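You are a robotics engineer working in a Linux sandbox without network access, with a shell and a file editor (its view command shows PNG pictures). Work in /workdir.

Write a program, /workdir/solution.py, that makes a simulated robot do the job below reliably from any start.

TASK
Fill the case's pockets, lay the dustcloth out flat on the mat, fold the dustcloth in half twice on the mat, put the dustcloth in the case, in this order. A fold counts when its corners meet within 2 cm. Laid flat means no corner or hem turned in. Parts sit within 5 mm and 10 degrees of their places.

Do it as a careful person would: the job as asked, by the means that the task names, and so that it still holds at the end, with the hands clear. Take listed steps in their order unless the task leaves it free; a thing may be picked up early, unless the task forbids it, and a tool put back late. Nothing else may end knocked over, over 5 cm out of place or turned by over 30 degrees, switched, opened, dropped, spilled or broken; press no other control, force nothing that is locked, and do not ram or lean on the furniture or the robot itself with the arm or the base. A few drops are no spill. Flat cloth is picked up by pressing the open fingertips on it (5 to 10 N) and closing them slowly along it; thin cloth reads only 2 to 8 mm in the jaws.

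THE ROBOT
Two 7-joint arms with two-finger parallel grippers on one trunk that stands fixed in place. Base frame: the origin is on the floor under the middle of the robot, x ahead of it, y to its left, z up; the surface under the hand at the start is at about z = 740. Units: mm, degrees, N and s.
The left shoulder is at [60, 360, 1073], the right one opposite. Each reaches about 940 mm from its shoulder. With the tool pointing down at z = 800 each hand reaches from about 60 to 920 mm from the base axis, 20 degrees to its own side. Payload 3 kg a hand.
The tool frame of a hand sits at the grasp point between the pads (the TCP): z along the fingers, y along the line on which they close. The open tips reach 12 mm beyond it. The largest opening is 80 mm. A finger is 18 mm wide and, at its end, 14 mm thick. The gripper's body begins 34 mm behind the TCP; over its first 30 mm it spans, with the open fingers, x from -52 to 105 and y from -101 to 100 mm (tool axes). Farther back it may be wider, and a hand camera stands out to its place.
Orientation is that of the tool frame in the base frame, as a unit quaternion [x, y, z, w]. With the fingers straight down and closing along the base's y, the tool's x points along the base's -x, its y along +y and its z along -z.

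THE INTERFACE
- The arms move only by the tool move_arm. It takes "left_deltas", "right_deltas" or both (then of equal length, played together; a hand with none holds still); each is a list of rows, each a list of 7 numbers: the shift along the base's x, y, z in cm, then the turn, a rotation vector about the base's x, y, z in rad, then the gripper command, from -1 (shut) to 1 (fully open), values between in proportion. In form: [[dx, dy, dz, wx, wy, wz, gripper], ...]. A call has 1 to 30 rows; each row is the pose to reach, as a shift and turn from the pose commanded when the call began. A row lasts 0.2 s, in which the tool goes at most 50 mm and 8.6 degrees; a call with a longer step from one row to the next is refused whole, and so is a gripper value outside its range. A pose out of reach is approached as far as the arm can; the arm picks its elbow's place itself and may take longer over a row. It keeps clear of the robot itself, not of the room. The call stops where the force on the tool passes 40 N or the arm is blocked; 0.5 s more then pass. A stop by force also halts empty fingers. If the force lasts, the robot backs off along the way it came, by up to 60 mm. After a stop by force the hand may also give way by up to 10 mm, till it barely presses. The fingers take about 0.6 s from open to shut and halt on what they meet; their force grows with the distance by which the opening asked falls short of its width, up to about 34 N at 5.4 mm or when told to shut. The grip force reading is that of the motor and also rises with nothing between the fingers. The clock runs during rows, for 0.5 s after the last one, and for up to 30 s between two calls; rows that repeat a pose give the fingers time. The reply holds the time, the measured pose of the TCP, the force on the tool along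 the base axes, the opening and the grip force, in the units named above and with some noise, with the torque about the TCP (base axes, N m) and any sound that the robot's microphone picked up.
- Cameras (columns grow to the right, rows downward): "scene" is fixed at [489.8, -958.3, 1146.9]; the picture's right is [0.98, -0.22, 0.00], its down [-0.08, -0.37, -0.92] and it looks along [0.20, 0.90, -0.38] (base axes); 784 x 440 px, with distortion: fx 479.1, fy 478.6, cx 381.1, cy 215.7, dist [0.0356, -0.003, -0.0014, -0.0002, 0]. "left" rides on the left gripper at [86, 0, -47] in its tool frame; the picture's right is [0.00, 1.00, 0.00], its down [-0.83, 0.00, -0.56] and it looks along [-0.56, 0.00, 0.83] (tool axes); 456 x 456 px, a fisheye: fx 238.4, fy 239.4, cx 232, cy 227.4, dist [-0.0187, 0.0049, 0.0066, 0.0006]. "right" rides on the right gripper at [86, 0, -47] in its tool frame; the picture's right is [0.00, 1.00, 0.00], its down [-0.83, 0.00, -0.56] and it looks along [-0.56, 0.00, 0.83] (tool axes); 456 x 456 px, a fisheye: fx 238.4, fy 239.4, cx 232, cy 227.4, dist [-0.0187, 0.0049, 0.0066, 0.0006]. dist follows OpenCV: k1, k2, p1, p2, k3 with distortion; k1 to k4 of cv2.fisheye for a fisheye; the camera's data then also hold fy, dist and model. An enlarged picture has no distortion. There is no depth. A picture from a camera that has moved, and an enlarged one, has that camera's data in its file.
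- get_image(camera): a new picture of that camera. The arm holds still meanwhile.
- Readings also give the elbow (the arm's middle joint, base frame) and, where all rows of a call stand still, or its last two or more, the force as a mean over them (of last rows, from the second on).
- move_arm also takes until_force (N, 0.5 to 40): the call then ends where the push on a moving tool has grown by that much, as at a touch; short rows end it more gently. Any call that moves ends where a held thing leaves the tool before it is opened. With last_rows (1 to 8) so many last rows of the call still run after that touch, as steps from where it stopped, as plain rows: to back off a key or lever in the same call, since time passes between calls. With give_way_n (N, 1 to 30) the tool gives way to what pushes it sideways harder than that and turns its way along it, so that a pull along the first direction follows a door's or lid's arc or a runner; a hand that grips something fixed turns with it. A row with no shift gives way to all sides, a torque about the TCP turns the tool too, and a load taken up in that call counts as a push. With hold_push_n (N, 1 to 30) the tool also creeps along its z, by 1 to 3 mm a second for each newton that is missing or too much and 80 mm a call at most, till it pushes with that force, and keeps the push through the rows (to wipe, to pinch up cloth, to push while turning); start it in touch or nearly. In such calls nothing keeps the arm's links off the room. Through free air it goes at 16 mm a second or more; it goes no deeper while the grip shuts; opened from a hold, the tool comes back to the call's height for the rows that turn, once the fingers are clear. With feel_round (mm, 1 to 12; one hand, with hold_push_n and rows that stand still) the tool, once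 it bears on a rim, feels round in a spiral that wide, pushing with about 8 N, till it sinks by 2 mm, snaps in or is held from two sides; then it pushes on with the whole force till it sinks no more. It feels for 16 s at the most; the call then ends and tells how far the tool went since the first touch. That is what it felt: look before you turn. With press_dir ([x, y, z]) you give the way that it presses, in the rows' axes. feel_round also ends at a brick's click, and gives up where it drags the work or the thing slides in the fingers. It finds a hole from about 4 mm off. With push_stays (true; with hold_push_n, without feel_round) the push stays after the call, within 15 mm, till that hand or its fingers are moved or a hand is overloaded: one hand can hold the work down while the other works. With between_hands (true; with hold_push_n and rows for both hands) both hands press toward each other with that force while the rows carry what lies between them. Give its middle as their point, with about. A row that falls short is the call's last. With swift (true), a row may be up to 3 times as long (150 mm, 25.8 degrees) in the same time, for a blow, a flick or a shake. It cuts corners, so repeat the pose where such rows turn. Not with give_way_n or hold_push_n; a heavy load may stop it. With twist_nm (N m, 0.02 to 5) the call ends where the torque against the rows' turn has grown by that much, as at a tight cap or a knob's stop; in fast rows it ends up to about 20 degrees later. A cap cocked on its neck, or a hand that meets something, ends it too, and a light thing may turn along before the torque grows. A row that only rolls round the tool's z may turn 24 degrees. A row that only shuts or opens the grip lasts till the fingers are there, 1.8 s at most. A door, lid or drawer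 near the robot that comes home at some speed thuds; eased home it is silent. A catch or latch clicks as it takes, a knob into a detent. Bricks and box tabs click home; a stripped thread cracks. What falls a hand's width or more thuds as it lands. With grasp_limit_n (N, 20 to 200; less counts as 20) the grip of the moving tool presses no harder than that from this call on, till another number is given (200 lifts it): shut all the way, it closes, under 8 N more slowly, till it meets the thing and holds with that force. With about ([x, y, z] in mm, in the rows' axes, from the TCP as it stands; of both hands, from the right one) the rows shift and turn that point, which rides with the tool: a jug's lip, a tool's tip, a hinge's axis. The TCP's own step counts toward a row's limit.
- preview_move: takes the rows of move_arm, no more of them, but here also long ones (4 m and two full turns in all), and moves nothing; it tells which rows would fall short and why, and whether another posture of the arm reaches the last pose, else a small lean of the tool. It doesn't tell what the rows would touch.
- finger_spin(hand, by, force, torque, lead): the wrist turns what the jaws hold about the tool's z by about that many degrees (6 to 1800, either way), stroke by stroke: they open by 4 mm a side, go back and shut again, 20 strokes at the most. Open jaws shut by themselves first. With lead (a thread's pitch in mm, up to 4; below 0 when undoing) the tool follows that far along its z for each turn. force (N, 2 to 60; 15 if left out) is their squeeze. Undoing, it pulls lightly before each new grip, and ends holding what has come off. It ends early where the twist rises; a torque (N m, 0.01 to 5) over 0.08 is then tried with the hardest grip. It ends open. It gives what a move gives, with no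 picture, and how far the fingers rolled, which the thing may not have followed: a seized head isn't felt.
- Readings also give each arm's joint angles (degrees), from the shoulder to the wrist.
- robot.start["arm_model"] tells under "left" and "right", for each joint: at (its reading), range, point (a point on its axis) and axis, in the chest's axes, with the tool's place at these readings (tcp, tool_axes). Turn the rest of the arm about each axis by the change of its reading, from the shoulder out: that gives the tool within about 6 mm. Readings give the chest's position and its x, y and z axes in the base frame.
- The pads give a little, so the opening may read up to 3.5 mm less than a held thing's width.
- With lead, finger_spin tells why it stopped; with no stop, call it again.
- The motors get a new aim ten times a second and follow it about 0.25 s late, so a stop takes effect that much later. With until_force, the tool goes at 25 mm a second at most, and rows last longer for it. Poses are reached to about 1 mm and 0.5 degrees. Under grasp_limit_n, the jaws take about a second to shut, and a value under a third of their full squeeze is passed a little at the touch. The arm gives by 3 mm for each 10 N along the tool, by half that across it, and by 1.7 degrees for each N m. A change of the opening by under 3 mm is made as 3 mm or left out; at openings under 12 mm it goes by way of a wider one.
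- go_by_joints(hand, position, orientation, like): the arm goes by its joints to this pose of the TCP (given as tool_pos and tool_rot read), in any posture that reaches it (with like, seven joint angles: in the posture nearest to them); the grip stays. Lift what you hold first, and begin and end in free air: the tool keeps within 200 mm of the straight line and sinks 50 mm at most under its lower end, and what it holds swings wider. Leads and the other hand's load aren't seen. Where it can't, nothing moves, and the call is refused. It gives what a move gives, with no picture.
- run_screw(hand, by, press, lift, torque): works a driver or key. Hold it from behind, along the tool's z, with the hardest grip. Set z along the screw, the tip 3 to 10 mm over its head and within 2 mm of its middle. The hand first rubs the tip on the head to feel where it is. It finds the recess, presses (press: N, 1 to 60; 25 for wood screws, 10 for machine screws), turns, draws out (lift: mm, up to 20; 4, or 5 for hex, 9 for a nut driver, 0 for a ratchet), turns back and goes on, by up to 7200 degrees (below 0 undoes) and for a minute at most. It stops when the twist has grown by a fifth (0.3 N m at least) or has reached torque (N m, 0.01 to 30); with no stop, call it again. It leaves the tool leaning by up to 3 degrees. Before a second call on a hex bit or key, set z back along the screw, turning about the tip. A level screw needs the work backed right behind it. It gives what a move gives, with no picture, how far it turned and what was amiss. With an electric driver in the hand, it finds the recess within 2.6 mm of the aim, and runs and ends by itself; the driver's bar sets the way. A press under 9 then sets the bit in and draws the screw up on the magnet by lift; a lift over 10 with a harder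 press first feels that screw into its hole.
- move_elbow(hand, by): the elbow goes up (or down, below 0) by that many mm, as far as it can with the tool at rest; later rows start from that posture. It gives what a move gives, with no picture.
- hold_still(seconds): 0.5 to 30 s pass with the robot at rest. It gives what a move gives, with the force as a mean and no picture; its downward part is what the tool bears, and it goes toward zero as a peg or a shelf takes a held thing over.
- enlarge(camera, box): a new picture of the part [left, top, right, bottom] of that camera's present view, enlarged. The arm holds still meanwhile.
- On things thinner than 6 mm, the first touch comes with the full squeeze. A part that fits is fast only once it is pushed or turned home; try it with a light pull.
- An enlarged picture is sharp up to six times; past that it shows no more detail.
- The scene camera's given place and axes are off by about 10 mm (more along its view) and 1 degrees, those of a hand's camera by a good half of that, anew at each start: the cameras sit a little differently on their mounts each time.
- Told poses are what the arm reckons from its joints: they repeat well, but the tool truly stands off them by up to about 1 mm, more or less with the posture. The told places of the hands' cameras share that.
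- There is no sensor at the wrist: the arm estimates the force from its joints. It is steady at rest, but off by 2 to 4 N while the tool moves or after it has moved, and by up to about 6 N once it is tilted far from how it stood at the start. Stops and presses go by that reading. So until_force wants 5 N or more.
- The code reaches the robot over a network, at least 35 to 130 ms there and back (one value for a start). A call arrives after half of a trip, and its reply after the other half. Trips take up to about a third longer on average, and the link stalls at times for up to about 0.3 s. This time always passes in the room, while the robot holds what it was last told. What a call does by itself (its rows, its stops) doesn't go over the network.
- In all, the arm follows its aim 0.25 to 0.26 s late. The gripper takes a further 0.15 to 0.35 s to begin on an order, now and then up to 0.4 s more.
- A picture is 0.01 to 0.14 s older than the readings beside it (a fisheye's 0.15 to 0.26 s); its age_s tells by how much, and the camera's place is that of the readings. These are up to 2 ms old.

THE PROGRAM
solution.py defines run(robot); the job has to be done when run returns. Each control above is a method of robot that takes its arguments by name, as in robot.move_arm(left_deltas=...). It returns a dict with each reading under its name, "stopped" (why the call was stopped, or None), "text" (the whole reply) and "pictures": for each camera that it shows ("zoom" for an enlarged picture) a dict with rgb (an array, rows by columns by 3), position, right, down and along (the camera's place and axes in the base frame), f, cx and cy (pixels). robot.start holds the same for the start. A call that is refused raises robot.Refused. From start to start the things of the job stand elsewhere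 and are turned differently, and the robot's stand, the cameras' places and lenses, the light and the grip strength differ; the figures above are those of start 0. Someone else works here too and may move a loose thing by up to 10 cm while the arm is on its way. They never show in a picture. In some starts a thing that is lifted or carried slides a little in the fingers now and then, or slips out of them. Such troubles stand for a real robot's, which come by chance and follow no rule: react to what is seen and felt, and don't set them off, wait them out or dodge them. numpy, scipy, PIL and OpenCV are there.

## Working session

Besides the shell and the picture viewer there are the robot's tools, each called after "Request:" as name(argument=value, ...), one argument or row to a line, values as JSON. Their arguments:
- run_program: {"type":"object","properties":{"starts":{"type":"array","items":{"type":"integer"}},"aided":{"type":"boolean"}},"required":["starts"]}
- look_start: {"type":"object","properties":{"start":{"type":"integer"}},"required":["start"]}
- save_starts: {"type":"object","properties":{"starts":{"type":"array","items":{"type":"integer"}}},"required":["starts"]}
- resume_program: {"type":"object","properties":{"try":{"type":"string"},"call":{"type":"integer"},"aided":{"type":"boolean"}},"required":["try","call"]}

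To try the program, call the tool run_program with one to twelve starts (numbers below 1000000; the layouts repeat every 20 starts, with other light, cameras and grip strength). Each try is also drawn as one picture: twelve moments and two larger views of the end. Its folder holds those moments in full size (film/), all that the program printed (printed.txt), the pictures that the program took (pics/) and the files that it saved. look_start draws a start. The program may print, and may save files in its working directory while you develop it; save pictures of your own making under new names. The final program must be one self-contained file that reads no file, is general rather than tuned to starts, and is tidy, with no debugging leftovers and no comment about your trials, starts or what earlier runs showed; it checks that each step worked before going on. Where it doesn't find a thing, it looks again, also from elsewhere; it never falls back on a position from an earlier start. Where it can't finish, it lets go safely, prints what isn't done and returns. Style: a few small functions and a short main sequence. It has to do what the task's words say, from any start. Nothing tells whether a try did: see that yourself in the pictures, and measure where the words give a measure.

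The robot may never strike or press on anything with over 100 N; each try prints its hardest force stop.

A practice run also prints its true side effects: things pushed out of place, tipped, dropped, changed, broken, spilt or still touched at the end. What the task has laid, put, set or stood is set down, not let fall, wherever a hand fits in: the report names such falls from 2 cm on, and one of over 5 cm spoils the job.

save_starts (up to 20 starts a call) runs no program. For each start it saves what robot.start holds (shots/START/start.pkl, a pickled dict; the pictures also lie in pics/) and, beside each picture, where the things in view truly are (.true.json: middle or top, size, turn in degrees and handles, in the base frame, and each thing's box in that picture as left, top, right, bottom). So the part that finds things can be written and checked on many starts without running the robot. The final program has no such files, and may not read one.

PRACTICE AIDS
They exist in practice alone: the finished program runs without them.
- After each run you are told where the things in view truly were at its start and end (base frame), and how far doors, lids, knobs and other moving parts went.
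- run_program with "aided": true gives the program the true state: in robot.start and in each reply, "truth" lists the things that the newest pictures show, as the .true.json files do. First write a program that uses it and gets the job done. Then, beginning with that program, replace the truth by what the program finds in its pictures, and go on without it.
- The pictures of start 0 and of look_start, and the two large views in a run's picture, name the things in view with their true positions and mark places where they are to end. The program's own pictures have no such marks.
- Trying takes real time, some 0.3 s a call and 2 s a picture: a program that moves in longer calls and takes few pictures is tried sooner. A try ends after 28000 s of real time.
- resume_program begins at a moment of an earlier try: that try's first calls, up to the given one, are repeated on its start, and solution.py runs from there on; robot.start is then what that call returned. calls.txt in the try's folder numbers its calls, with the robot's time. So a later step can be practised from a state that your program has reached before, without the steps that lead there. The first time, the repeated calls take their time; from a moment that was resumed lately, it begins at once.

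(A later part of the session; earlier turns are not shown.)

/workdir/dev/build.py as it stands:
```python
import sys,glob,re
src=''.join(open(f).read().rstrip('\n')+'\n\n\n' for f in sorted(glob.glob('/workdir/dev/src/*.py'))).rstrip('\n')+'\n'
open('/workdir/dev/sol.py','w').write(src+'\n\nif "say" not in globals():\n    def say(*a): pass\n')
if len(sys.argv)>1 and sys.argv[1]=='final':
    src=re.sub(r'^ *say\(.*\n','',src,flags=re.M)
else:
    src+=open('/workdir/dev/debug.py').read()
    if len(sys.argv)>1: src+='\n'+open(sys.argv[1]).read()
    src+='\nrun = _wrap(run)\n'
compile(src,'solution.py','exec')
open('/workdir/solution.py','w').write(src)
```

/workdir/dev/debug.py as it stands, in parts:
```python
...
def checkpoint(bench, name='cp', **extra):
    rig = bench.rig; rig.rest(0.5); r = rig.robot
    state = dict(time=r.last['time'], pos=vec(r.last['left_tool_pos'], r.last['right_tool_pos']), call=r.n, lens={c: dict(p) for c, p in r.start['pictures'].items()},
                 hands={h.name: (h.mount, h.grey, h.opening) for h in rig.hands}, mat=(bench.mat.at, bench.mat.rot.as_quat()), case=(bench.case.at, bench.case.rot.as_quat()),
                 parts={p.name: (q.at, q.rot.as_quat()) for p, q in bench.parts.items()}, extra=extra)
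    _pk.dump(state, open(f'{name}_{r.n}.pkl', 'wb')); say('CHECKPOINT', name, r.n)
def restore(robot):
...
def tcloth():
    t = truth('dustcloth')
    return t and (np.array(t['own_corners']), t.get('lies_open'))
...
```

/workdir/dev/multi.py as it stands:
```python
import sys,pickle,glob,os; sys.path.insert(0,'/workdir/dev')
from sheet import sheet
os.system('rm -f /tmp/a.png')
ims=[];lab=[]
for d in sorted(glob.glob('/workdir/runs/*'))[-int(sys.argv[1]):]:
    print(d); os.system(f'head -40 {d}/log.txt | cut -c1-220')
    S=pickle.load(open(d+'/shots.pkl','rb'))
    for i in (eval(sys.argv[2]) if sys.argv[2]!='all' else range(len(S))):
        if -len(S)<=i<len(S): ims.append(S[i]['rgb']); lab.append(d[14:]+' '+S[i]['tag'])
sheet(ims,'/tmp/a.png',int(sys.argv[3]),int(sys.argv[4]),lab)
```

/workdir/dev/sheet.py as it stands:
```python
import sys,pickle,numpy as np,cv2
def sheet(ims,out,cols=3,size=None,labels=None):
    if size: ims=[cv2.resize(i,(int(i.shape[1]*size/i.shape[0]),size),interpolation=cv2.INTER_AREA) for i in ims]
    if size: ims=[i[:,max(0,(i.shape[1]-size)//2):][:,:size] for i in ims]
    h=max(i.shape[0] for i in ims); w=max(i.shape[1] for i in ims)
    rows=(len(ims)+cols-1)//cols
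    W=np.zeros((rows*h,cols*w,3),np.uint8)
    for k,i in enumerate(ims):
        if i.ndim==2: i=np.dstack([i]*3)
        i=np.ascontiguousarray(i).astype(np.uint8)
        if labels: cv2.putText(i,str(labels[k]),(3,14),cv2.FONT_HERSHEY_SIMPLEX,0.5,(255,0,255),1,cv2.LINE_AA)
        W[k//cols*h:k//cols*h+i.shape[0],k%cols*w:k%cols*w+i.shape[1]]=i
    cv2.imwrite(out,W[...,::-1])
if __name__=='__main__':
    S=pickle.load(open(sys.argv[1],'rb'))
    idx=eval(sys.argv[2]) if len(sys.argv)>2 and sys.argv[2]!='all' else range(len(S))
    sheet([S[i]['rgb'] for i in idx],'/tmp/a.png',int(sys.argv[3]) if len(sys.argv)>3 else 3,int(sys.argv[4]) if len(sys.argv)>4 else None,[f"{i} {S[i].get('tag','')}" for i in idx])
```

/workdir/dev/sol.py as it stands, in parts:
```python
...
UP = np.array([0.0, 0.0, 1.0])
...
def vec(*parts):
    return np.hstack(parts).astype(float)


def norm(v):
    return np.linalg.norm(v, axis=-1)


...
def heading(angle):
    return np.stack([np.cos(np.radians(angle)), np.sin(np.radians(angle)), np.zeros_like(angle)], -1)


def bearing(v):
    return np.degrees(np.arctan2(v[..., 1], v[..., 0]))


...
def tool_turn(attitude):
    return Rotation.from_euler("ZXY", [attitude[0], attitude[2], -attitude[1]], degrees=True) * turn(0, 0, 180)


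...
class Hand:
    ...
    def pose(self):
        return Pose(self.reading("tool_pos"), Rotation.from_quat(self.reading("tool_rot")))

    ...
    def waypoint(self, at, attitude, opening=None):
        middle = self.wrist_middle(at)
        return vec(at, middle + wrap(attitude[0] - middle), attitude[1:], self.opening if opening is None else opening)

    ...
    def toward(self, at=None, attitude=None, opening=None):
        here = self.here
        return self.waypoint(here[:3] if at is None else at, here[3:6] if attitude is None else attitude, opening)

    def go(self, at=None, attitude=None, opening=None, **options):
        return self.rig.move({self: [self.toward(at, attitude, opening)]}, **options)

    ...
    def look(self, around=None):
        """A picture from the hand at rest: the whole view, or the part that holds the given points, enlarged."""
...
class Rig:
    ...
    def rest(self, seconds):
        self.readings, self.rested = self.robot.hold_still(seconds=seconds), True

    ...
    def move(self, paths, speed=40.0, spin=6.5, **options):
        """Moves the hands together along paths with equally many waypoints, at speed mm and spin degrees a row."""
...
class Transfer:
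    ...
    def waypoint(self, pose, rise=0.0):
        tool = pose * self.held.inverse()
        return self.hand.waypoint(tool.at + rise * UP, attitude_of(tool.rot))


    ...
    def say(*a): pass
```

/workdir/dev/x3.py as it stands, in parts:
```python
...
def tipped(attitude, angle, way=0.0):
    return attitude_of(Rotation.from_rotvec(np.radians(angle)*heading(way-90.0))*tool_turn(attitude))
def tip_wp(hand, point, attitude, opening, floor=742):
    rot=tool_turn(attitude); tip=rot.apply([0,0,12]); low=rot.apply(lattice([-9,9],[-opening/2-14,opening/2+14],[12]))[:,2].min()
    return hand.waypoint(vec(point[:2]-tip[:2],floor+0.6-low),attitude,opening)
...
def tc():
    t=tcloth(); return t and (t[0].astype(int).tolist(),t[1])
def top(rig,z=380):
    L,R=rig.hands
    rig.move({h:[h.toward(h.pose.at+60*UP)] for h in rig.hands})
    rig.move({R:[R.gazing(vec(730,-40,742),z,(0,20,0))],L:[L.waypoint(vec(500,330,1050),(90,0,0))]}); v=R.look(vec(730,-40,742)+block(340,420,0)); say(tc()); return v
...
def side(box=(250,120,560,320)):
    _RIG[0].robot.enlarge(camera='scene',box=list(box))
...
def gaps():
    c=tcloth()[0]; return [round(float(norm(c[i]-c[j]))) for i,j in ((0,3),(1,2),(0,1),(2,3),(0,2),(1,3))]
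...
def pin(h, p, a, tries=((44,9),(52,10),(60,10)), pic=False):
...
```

```bash
cd /workdir
cat >> dev/xp.py <<'E'
def pair(rig, mid, phi, span, tip=0, way=0, leanL=0, leanR=0):
    L,R=rig.hands; u=heading(float(phi))
    return {L:L.waypoint(mid+u*span/2,tipped((phi,leanL,0),tip,way)),R:R.waypoint(mid-u*span/2,tipped((phi+180,leanR,0),tip,way))}
def chain(rig,*ws): return {h:[w[h] for w in ws] for h in rig.hands}
E
cat dev/xp.py > dev/x3.py; cat >> dev/x3.py <<'E'
def run(robot):
    bench=restore(robot); rig=bench.rig; L,R=rig.hands
    span=norm(L.pose.at-R.pose.at); C=vec(735,-30,0); n=heading(135.)
    P=lambda s,z,tip,way=-20: pair(rig,C+n*s+z*UP,45,span,tip,way,0,6)
    rig.move(chain(rig,pair(rig,vec(770,-40,930),68,span,15,0,0,6),P(-70,925,30,0)),speed=15,spin=3); side((250,100,500,350)); say(tc(),gaps())
    rig.move(chain(rig,P(-70,905,30,0),P(-55,880,28),P(40,785,22,-45),P(80,765,26,-45)),speed=12,spin=3); side((250,100,500,350))
    rig.move({h:[h.toward(opening=20)]*2+[h.toward(h.pose.at+25*n+[0,0,15],opening=20),h.toward(h.pose.at+25*n+[0,0,80],opening=20)] for h in rig.hands},speed=10)
    top(rig); say(gaps()); checkpoint(bench,'cpx')
E
python3 dev/build.py dev/x3.py
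```

```text
(no output)
```

Request:
resume_program(
  try="037_start4",
  call=496,
  aided=true,
)

```text
start 4: the program ran to its end; ended at 885 s after 10 calls; force stops 0; side effects: none; picture: runs/052_start4/film.png
truly, at the start (base frame, mm): grease pot middle [625.0, 47.0, 763.0], turned 94.0 degrees; thread lock bottle middle [718.0, 119.0, 782.0], turned 86.0 degrees; tape roll middle [808.0, -160.0, 754.0], turned -58.0 degrees; wax stick middle [802.0, 55.0, 773.0], turned -166.0 degrees; bit box middle [664.0, -173.0, 756.0], turned 96.0 degrees; short screwdriver middle [761.0, -34.0, 756.0], turned -142.0 degrees; dustcloth middle [804.0, 258.0, 764.0], its own corners [[733.0, 298.0, 741.0], [778.0, 188.0, 740.0], [819.0, 167.0, 741.0], [877.0, 369.0, 743.0]], 24% lying open; mat top [745.0, -50.0, 742.0], turned -90.0 degrees; case top [676.0, -410.0, 744.0], turned -90.0 degrees
truly, at the end (base frame, mm): grease pot middle [888.0, -325.0, 793.0], turned 45.0 degrees; thread lock bottle middle [894.0, -399.0, 812.0], turned 52.0 degrees; tape roll middle [814.0, -332.0, 784.0], turned -87.0 degrees; wax stick middle [814.0, -404.0, 803.0], turned 169.0 degrees; bit box middle [812.0, -482.0, 786.0], turned 90.0 degrees; short screwdriver middle [891.0, -480.0, 794.0], turned 135.0 degrees; dustcloth middle [725.0, -19.0, 744.0], its own corners [[897.0, 66.0, 743.0], [656.0, -190.0, 743.0], [650.0, -191.0, 750.0], [893.0, 60.0, 753.0]], 52% lying open; mat top [745.0, -50.0, 742.0], turned -90.0 degrees; case top [676.0, -410.0, 744.0], turned -90.0 degrees; leaflet middle [1067.0, -87.0, 873.0], turned -91.0 degrees
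```

```bash
cd /workdir; python3 dev/multi.py 1 all 3 600
```

```text
restored /workdir/runs/037_start4/cpx_496.pkl 0.2645751311064655
[498 t866.8] ([[898, 61, 791], [658, -191, 788], [676, -217, 789], [908, 42, 786]], 0.1) [22, 32, 348, 348, 356, 342]
[505 t883.5] ([[897, 66, 743], [656, -190, 743], [650, -191, 750], [893, 60, 753]], 0.52)
[505 t883.5] [12, 9, 352, 349, 357, 345]
[506 t884.7] CHECKPOINT cpx 506
real 37 cpu 1
/workdir/runs/052_start4
```

View /tmp/a.png

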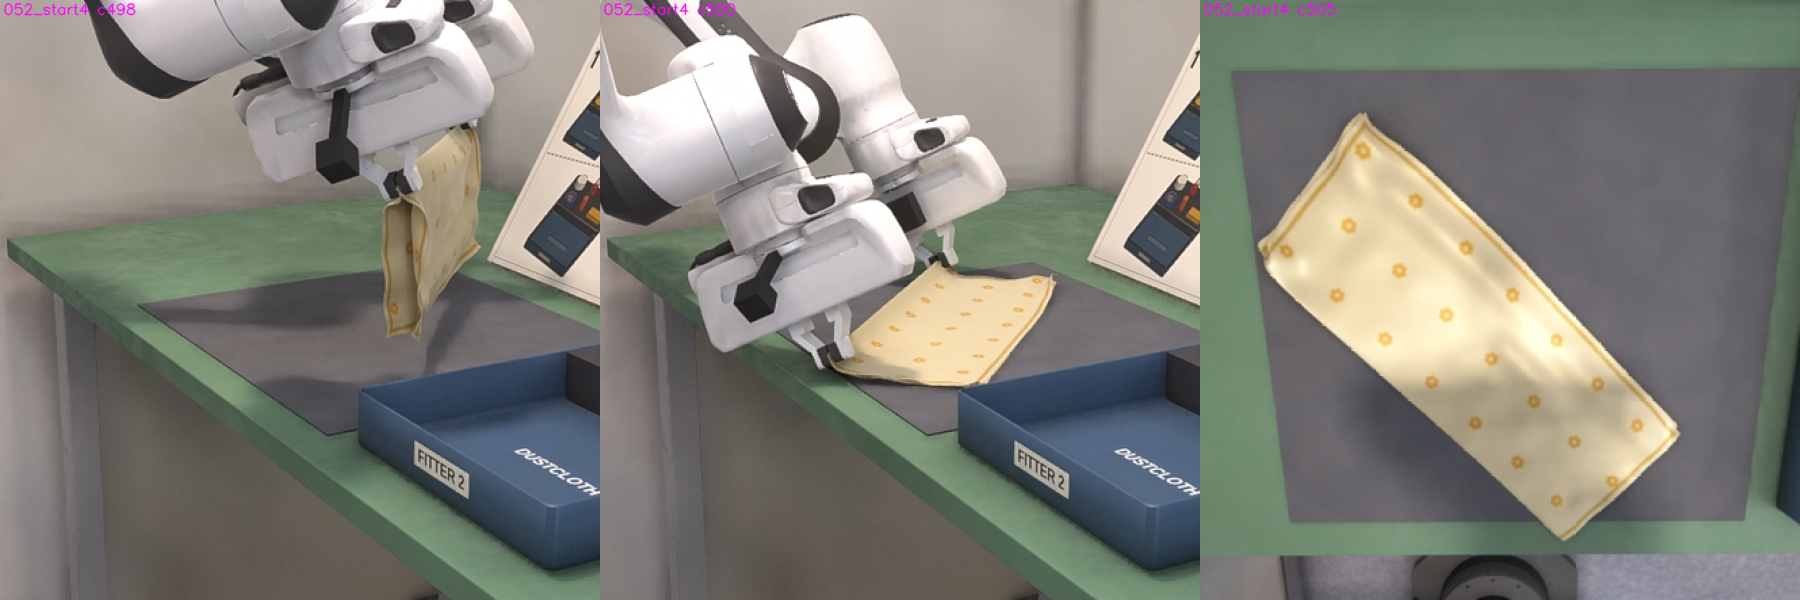

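```bash
cd /workdir; cat dev/xp.py > dev/x3.py; cat >> dev/x3.py <<'E'
def run(robot):
    bench=restore(robot); rig=bench.rig; L,R=rig.hands
    c=tcloth()[0]; N=c[:2].mean(0); phi=bearing(c[0]-c[1]); n=heading(phi+90); O=N+144*n
    a=(phi-90,0,0); w=tip_wp(R,N+25*n,a,44)
    rig.move({R:[w+vec(0,0,60,0,0,0,0),w+vec(0,0,6,0,0,0,0)]})
    R.go(w[:3]+0.5*UP,speed=1.2); rig.move({R:[R.toward(R.pose.at+21*n)]},speed=3,hold_push_n=4,press_dir=[0,0,-1])
    R.go(R.pose.at+25*UP); say(tc(),gaps())
    pin(R,N-2*n,a,pic=True)
    aL=(phi+90,-14,0)
    rig.move({L:[L.waypoint(vec(O[:2],850)+80*n,aL,44)]})
    pin(L,O-12*n,aL,pic=True); R.look(); L.look(); side((250,100,500,350))
    span=norm((L.pose.at-R.pose.at)[:2]); M=(L.pose.at+R.pose.at)/2*[1,1,0]
    P=lambda m,z,ph,tip=0: pair(rig,m+z*UP,ph,span,tip,ph-90,-14,0)
    rig.move(chain(rig,P(M,960,phi+90)),speed=12); side((250,100,500,350)); say(tc(),gaps())
    X=lambda x:vec(x,-40,0)
    rig.move(chain(rig,P(X(780),960,90,8)),speed=10,spin=3); side((250,100,500,350)); say(tc(),gaps()); checkpoint(bench,'cpx')
    rig.move(chain(rig,P(X(780),935,90,8),P(X(765),908,90,10),P(X(645),787,90,22),P(X(603),767,90,26)),speed=12,spin=3); side((250,100,500,350)); say(tc(),gaps())
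    rig.move({h:[h.toward(opening=20)]*2+[h.toward(h.pose.at+[-25,0,15],opening=20),h.toward(h.pose.at+[-25,40*h.side,80],opening=20)] for h in rig.hands},speed=10)
    top(rig); say(gaps()); checkpoint(bench,'cpx')
E
python3 dev/build.py dev/x3.py
```

```text
(no output)
```

Request:
resume_program(
  try="052_start4",
  call=506,
  aided=true,
)

```text
start 4: the program crashed; ended at 910 s after 13 calls; force stops 0; side effects: dust cloth is still touched; picture: runs/053_start4/film.png
truly, at the start (base frame, mm): grease pot middle [625.0, 47.0, 763.0], turned 94.0 degrees; thread lock bottle middle [718.0, 119.0, 782.0], turned 86.0 degrees; tape roll middle [808.0, -160.0, 754.0], turned -58.0 degrees; wax stick middle [802.0, 55.0, 773.0], turned -166.0 degrees; bit box middle [664.0, -173.0, 756.0], turned 96.0 degrees; short screwdriver middle [761.0, -34.0, 756.0], turned -142.0 degrees; dustcloth middle [804.0, 258.0, 764.0], its own corners [[733.0, 298.0, 741.0], [778.0, 188.0, 740.0], [819.0, 167.0, 741.0], [877.0, 369.0, 743.0]], 24% lying open; mat top [745.0, -50.0, 742.0], turned -90.0 degrees; case top [676.0, -410.0, 744.0], turned -90.0 degrees
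truly, at the end (base frame, mm): grease pot middle [888.0, -325.0, 793.0], turned 45.0 degrees; thread lock bottle middle [894.0, -399.0, 812.0], turned 52.0 degrees; tape roll middle [814.0, -332.0, 784.0], turned -87.0 degrees; wax stick middle [814.0, -404.0, 803.0], turned 169.0 degrees; bit box middle [812.0, -482.0, 786.0], turned 90.0 degrees; short screwdriver middle [891.0, -480.0, 794.0], turned 135.0 degrees; dustcloth middle [728.0, -20.0, 746.0], its own corners [[896.0, 49.0, 743.0], [675.0, -186.0, 743.0], [670.0, -186.0, 748.0], [886.0, 44.0, 750.0]], 49% lying open; mat top [745.0, -50.0, 742.0], turned -90.0 degrees; case top [676.0, -410.0, 744.0], turned -90.0 degrees; leaflet middle [1067.0, -87.0, 873.0], turned -91.0 degrees; blue kit case middle [750.0, -410.0, 763.0], turned -90.0 degrees
Traceback (most recent call last):
  File "solution.py", line 925, in run
    try: fn(rec)
         ~~^^^^^
  File "solution.py", line 1093, in run
    pin(L,O-12*n,aL,pic=True); R.look(); L.look(); side((250,100,500,350))
    ~~~^^^^^^^^^^^^^^^^^^^^^^
  File "solution.py", line 1074, in pin
    h.rig.move({h:[vec(w[:2],max(h.pose.at[2],w[2]+25),w[3:]),w+vec(0,0,7,0,0,0,0)]})
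    ~~~~~~~~~~^^^^^^^^^^^^^^^^^^^^^^^^^^^^^^^^^^^^^^^^^^^^^^^^^^^^^^^^^^^^^^^^^^^^^^^
  File "solution.py", line 347, in move
    raise Mishap("a pose was out of reach")
<run_path>.Mishap: a pose was out of reach
```

```bash
cd /workdir; python3 dev/multi.py 1 all 3 600
```

```text
restored /workdir/runs/052_start4/cpx_506.pkl 0.2449489742783648
[510 t892.0] ([[897, 66, 743], [656, -190, 743], [653, -187, 748], [886, 55, 751]], 0.51) [17, 7, 352, 336, 352, 336]
   [stop] 515 stopped in row 9 (right hand): the held thing left the tool; the comma [-0.8, 0.5, -0.2] [1.7, -1.2, 0.4]
[517 t905.5] closed right z 756.0 dt 9.4 WIDTH 1.7 1.7
   [text] 519 ['left hand (row 3: the arm would meet the other arm; short by 27.0 mm and 0.0 degrees)']
real 46 cpu 1
/workdir/runs/053_start4
```

View /tmp/a.png

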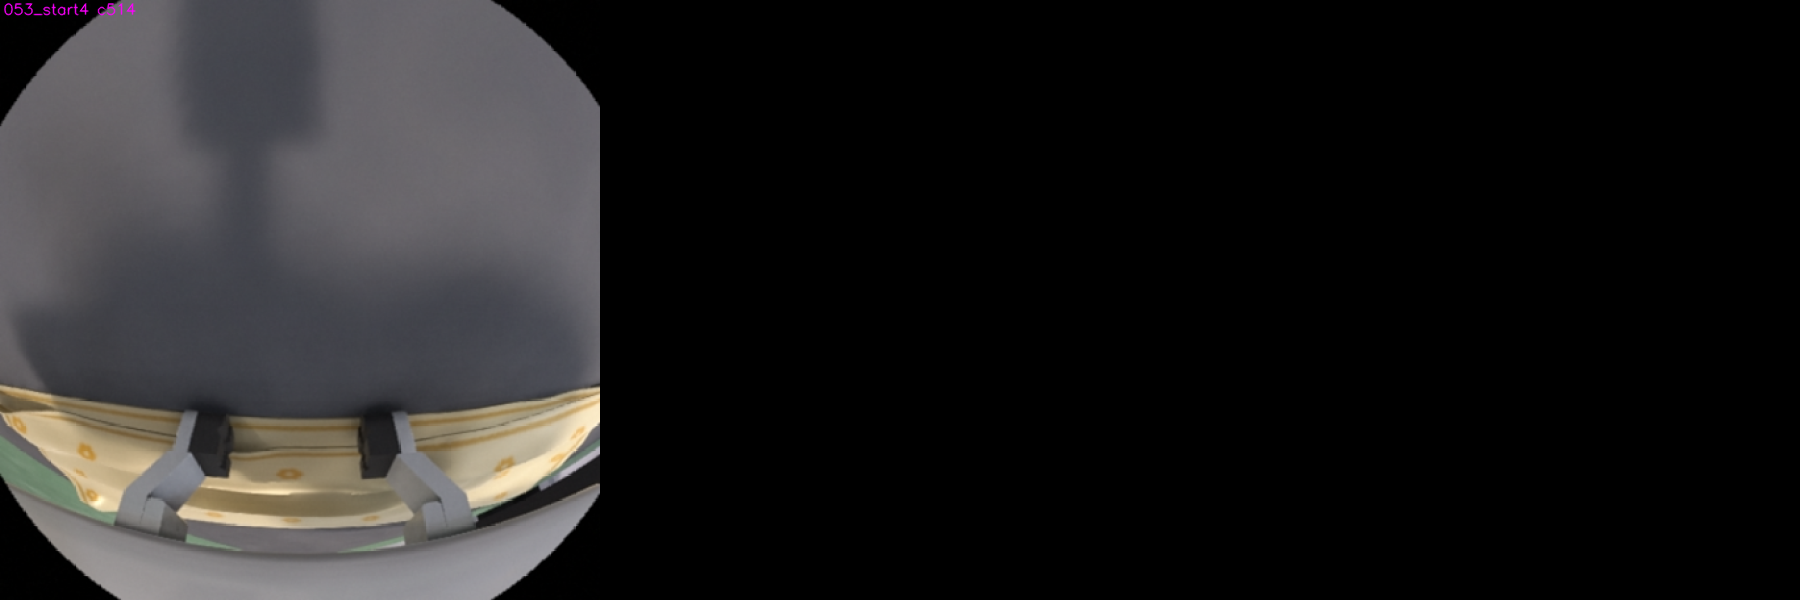

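```bash
cd /workdir; cat dev/xp.py > dev/x3.py; cat >> dev/x3.py <<'E'
import re
def run(robot):
    bench=restore(robot); rig=bench.rig; L,R=rig.hands
    rig.move(chain(rig,pair(rig,vec(720,-20,850),120,300)))
    def prev(ws):
        d={h.name+'_deltas':[vec((w[h][:3]-h.pose.at)/10,(tool_turn(w[h][3:6])*h.pose.rot.inv()).as_rotvec(),0).tolist() for w in ws] for h in rig.hands}
        return robot._r.preview_move(**d)['text']
    first=True
    for phi in (125,135,145):
      for lL,lR in ((0,0),(-14,0),(-8,-8),(-14,-8)):
        out=[]
        for dz in (0,-30,30,60):
            sp=list(range(220,60,-10)); ws=[]
            for s in sp:
                u=heading(float(phi)); N=vec(775,-70,770)
                ws.append({R:R.waypoint(N,(phi+180,lR,0)),L:L.waypoint(N+u*s+dz*UP,(phi,lL,0))})
            t=prev(ws)
            if first: say(t[:900]); first=False
            m=re.search(r'rows? (\d+)',t); out.append((sp[int(m.group(1))-1],'arm' in t) if m else None)
        say(phi,lL,lR,out)
E
python3 dev/build.py dev/x3.py
```

```text
(no output)
```

Request:
resume_program(
  try="052_start4",
  call=506,
  aided=true,
)

```text
start 4: the program ran to its end; ended at 891 s after 49 calls; force stops 0; side effects: none; picture: runs/054_start4/film.png
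truly, at the start (base frame, mm): grease pot middle [625.0, 47.0, 763.0], turned 94.0 degrees; thread lock bottle middle [718.0, 119.0, 782.0], turned 86.0 degrees; tape roll middle [808.0, -160.0, 754.0], turned -58.0 degrees; wax stick middle [802.0, 55.0, 773.0], turned -166.0 degrees; bit box middle [664.0, -173.0, 756.0], turned 96.0 degrees; short screwdriver middle [761.0, -34.0, 756.0], turned -142.0 degrees; dustcloth middle [804.0, 258.0, 764.0], its own corners [[733.0, 298.0, 741.0], [778.0, 188.0, 740.0], [819.0, 167.0, 741.0], [877.0, 369.0, 743.0]], 24% lying open; mat top [745.0, -50.0, 742.0], turned -90.0 degrees; case top [676.0, -410.0, 744.0], turned -90.0 degrees
truly, at the end (base frame, mm): grease pot middle [888.0, -325.0, 793.0], turned 45.0 degrees; thread lock bottle middle [894.0, -399.0, 812.0], turned 52.0 degrees; tape roll middle [814.0, -332.0, 784.0], turned -87.0 degrees; wax stick middle [814.0, -404.0, 803.0], turned 169.0 degrees; bit box middle [812.0, -482.0, 786.0], turned 90.0 degrees; short screwdriver middle [891.0, -480.0, 794.0], turned 135.0 degrees; dustcloth middle [725.0, -19.0, 744.0], its own corners [[897.0, 66.0, 743.0], [656.0, -190.0, 743.0], [650.0, -191.0, 750.0], [893.0, 60.0, 753.0]], 52% lying open; mat top [745.0, -50.0, 742.0], turned -90.0 degrees; case top [676.0, -410.0, 744.0], turned -90.0 degrees; leaflet middle [1067.0, -87.0, 873.0], turned -91.0 degrees; blue kit case middle [750.0, -410.0, 763.0], turned -90.0 degrees
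```

```bash
cd /workdir; cat $(ls -d runs/* | tail -1)/log.txt | cut -c1-900 | head -40
```

```text
restored /workdir/runs/052_start4/cpx_506.pkl 0.2449489742783648
[507 t888.2] left hand would fall short: row 7, 8, 9, 10, 11, 12, 13, 14, 15, 16 (row 7: the arm would meet the other arm; short by 5.0 mm and 0.0 degrees; another posture of the arm reaches the last pose)
[507 t888.2] 125 0 0 [(160, True), (160, True), (160, True), (160, True)]
[507 t888.2] 125 -14 0 [(110, True), (100, True), (120, True), (120, True)]
[507 t888.2] 125 -8 -8 [(110, True), (110, True), (110, True), (120, True)]
[507 t888.2] 125 -14 -8 [(90, True), (80, True), (100, True), (110, True)]
[507 t888.2] 135 0 0 [(180, True), (180, True), (180, True), (180, True)]
[507 t888.2] 135 -14 0 [(130, True), (120, True), (140, True), (150, True)]
[507 t888.2] 135 -8 -8 [(130, True), (120, True), (130, True), (140, True)]
[507 t888.2] 135 -14 -8 [(110, True), (100, True), (110, True), (120, True)]
[507 t888.2] 145 0 0 [(190, True), (190, True), (190, True), (190, True)]
[507 t888.2] 145 -14 0 [(140, True), (140, True), (150, True), (160, True)]
[507 t888.2] 145 -8 -8 [(140, True), (130, True), (140, True), (150, True)]
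[507 t888.2] 145 -14 -8 [(120, True), (110, True), (130, True), (140, True)]
real 18 cpu 1
```

```bash
cd /workdir
cat dev/xp.py > dev/x3.py; cat >> dev/x3.py <<'E'
def run(robot):
    bench=restore(robot); rig=bench.rig; L,R=rig.hands
    c=tcloth()[0]; N=c[:2].mean(0); phi=bearing(c[0]-c[1]); n=heading(phi+90); O=N+144*n
    a=(phi-90,0,0); w=tip_wp(R,N+25*n,a,44)
    rig.move({R:[w+vec(0,0,60,0,0,0,0),w+vec(0,0,6,0,0,0,0)]})
    R.go(w[:3]+0.5*UP,speed=1.2); rig.move({R:[R.toward(R.pose.at+19*n)]},speed=3,hold_push_n=4,press_dir=[0,0,-1])
    R.go(R.pose.at+25*UP); say(tc(),gaps())
    pin(R,N-2*n,a)
    aL=(phi+90,-18,0)
    rig.move({L:[L.waypoint(vec(O[:2],850)+80*n,aL,44),L.waypoint(vec(O[:2],780)+20*n,aL,44)]})
    pin(L,O-13*n,aL,pic=True); R.look(); L.look(); side((250,100,500,350))
    span=norm((L.pose.at-R.pose.at)[:2]); M=(L.pose.at+R.pose.at)/2*[1,1,0]
    P=lambda m,z,ph,tip=0: pair(rig,m+z*UP,ph,span,tip,ph-90,-18,0)
    rig.move(chain(rig,P(M,960,phi+90)),speed=12); side((250,100,500,350)); say(tc(),gaps())
    X=lambda x:vec(x,-40,0)
    rig.move(chain(rig,P(X(780),960,90,8)),speed=10,spin=3); side((250,100,500,350)); say(tc(),gaps()); checkpoint(bench,'cpx')
    rig.move(chain(rig,P(X(780),935,90,8),P(X(765),908,90,10),P(X(645),790,90,18),P(X(603),772,90,20)),speed=12,spin=3); side((250,100,500,350)); say(tc(),gaps())
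    rig.move({h:[h.toward(opening=20)]*2+[h.toward(h.pose.at+[-25,0,15],opening=20),h.toward(h.pose.at+[-25,40*h.side,80],opening=20)] for h in rig.hands},speed=10)
    top(rig); say(gaps()); checkpoint(bench,'cpx')
E
python3 dev/build.py dev/x3.py
```

```text
(no output)
```

Request:
resume_program(
  try="052_start4",
  call=506,
  aided=true,
)

```text
start 4: the program ran to its end; ended at 948 s after 32 calls; force stops 0; side effects: none; picture: runs/055_start4/film.png
truly, at the start (base frame, mm): grease pot middle [625.0, 47.0, 763.0], turned 94.0 degrees; thread lock bottle middle [718.0, 119.0, 782.0], turned 86.0 degrees; tape roll middle [808.0, -160.0, 754.0], turned -58.0 degrees; wax stick middle [802.0, 55.0, 773.0], turned -166.0 degrees; bit box middle [664.0, -173.0, 756.0], turned 96.0 degrees; short screwdriver middle [761.0, -34.0, 756.0], turned -142.0 degrees; dustcloth middle [804.0, 258.0, 764.0], its own corners [[733.0, 298.0, 741.0], [778.0, 188.0, 740.0], [819.0, 167.0, 741.0], [877.0, 369.0, 743.0]], 24% lying open; mat top [745.0, -50.0, 742.0], turned -90.0 degrees; case top [676.0, -410.0, 744.0], turned -90.0 degrees
truly, at the end (base frame, mm): grease pot middle [888.0, -325.0, 793.0], turned 45.0 degrees; thread lock bottle middle [894.0, -399.0, 812.0], turned 52.0 degrees; tape roll middle [814.0, -332.0, 784.0], turned -87.0 degrees; wax stick middle [814.0, -404.0, 803.0], turned 169.0 degrees; bit box middle [812.0, -482.0, 786.0], turned 90.0 degrees; short screwdriver middle [891.0, -480.0, 794.0], turned 135.0 degrees; dustcloth middle [676.0, -33.0, 754.0], its own corners [[767.0, -102.0, 743.0], [751.0, -95.0, 743.0], [730.0, -70.0, 742.0], [765.0, -93.0, 747.0]], 24% lying open; mat top [745.0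, -50.0, 742.0], turned -90.0 degrees; case top [676.0, -410.0, 744.0], turned -90.0 degrees; leaflet middle [1067.0, -87.0, 873.0], turned -91.0 degrees
```

```bash
cd /workdir; python3 dev/multi.py 1 all 4 480
```

```text
restored /workdir/runs/052_start4/cpx_506.pkl 0.2449489742783648
[510 t892.0] ([[897, 66, 743], [656, -190, 743], [653, -188, 748], [888, 55, 751]], 0.51) [16, 6, 352, 338, 352, 338]
[514 t906.3] closed right z 755.9 dt 10.5 WIDTH 2.0 2.0
[521 t918.5] closed left z 757.4 dt 5.4 WIDTH 6.9 6.6
[527 t923.8] ([[775, -44, 785], [760, -72, 785], [746, -57, 789], [776, -27, 791]], 0.1) [18, 21, 32, 42, 32, 48]
[529 t928.3] ([[795, -96, 786], [765, -104, 785], [767, -82, 789], [801, -81, 790]], 0.09) [17, 22, 31, 34, 31, 43]
[530 t929.5] CHECKPOINT cpx 530
[532 t935.1] ([[767, -102, 743], [750, -95, 743], [730, -70, 742], [765, -93, 747]], 0.24) [10, 32, 18, 42, 49, 16]
[537 t946.6] ([[767, -102, 743], [751, -95, 743], [730, -70, 742], [765, -93, 747]], 0.24)
[537 t946.6] [10, 33, 17, 42, 49, 15]
[538 t947.7] CHECKPOINT cpx 538
real 117 cpu 2
/workdir/runs/055_start4
```

View /tmp/a.png

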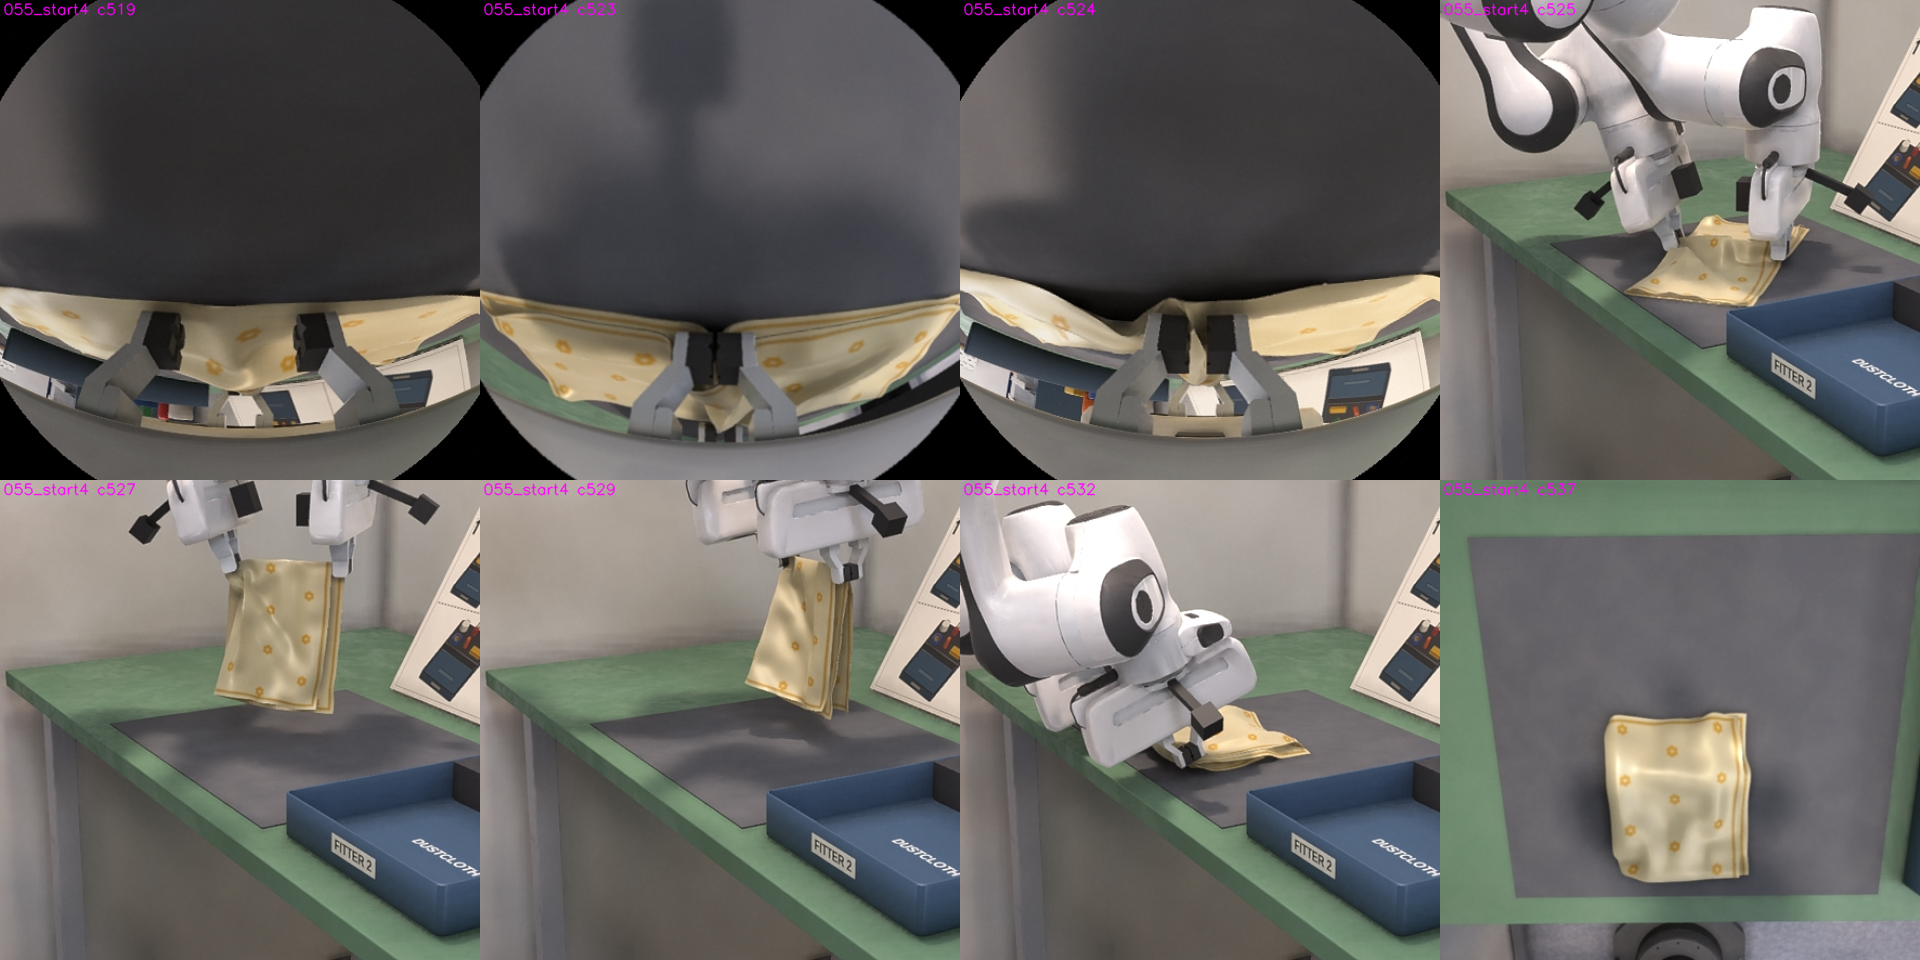

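```bash
cd /workdir
cat dev/xp.py > dev/x3.py; cat >> dev/x3.py <<'E'
def run(robot):
    bench=restore(robot); rig=bench.rig; L,R=rig.hands
    span=norm((L.pose.at-R.pose.at)[:2])
    P=lambda x,z,tip=0: pair(rig,vec(x,-40,z),90,span,tip,0,-18,0)
    rig.move(chain(rig,P(850,935,22)),speed=12,spin=3); rig.rest(1)
    rig.move(chain(rig,P(825,915,22),P(660,790,18),P(612,772,20)),speed=10,spin=3); side((250,100,500,350)); say(tc(),gaps())
    rig.move({h:[h.toward(opening=20)]*2+[h.toward(h.pose.at+[-25,0,15],opening=20),h.toward(h.pose.at+[-25,40*h.side,80],opening=20)] for h in rig.hands},speed=10)
    top(rig); say(gaps()); checkpoint(bench,'cpx')
    c=tcloth()[0]; x=c[:,0].max()-174; y=c[:,1].mean()+66
    a=(-90,0,0); pin(R,vec(x+16,y,0),a,tries=((50,9),(60,10)),pic=True); R.look()
    R.go(R.pose.at+[80,0,110],speed=12); R.go(R.pose.at+[0,0,90],speed=12); side((250,100,500,350)); say(tc(),gaps()); checkpoint(bench,'cpx')
E
python3 dev/build.py dev/x3.py
```

```text
(no output)
```

Request:
resume_program(
  try="055_start4",
  call=530,
  aided=true,
)

```text
start 4: the program ran to its end; ended at 980 s after 24 calls; force stops 0; side effects: dust cloth is still touched; picture: runs/056_start4/film.png
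truly, at the start (base frame, mm): grease pot middle [625.0, 47.0, 763.0], turned 94.0 degrees; thread lock bottle middle [718.0, 119.0, 782.0], turned 86.0 degrees; tape roll middle [808.0, -160.0, 754.0], turned -58.0 degrees; wax stick middle [802.0, 55.0, 773.0], turned -166.0 degrees; bit box middle [664.0, -173.0, 756.0], turned 96.0 degrees; short screwdriver middle [761.0, -34.0, 756.0], turned -142.0 degrees; dustcloth middle [804.0, 258.0, 764.0], its own corners [[733.0, 298.0, 741.0], [778.0, 188.0, 740.0], [819.0, 167.0, 741.0], [877.0, 369.0, 743.0]], 24% lying open; mat top [745.0, -50.0, 742.0], turned -90.0 degrees; case top [676.0, -410.0, 744.0], turned -90.0 degrees
truly, at the end (base frame, mm): grease pot middle [888.0, -325.0, 793.0], turned 45.0 degrees; thread lock bottle middle [894.0, -399.0, 812.0], turned 52.0 degrees; tape roll middle [814.0, -332.0, 784.0], turned -87.0 degrees; wax stick middle [814.0, -404.0, 803.0], turned 169.0 degrees; bit box middle [812.0, -482.0, 786.0], turned 90.0 degrees; short screwdriver middle [891.0, -480.0, 794.0], turned 135.0 degrees; dustcloth middle [709.0, -23.0, 892.0], its own corners [[714.0, -58.0, 789.0], [708.0, -71.0, 787.0], [694.0, -63.0, 792.0], [733.0, -61.0, 820.0]], 9% lying open; mat top [745.0, -50.0, 742.0], turned -90.0 degrees; case top [676.0, -410.0, 744.0], turned -90.0 degrees; leaflet middle [1067.0, -87.0, 873.0], turned -91.0 degrees
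```

```bash
cd /workdir; python3 dev/multi.py 1 all 3 560
```

```text
restored /workdir/runs/055_start4/cpx_530.pkl 0.5567764362829413
[535 t940.6] ([[778, -105, 743], [775, -99, 743], [775, -70, 743], [779, -87, 746]], 0.24) [18, 29, 7, 18, 35, 13]
[540 t950.6] ([[777, -105, 743], [774, -99, 743], [774, -70, 743], [778, -87, 746]], 0.25)
[540 t950.6] [18, 29, 7, 18, 35, 13]
[541 t951.7] CHECKPOINT cpx 541
   [stop] 546 stopped in row 11 (right hand): the held thing left the tool; the comm [-1.0, 0.2, 1.0] [-0.5, -0.5, 1.2]
[548 t972.3] closed right z 757.8 dt 12.6 WIDTH 8.6 3.3
[553 t978.6] ([[715, -59, 789], [709, -71, 787], [695, -63, 792], [735, -61, 820]], 0.09) [37, 17, 14, 49, 21, 43]
[554 t979.8] CHECKPOINT cpx 554
real 113 cpu 1
/workdir/runs/056_start4
```

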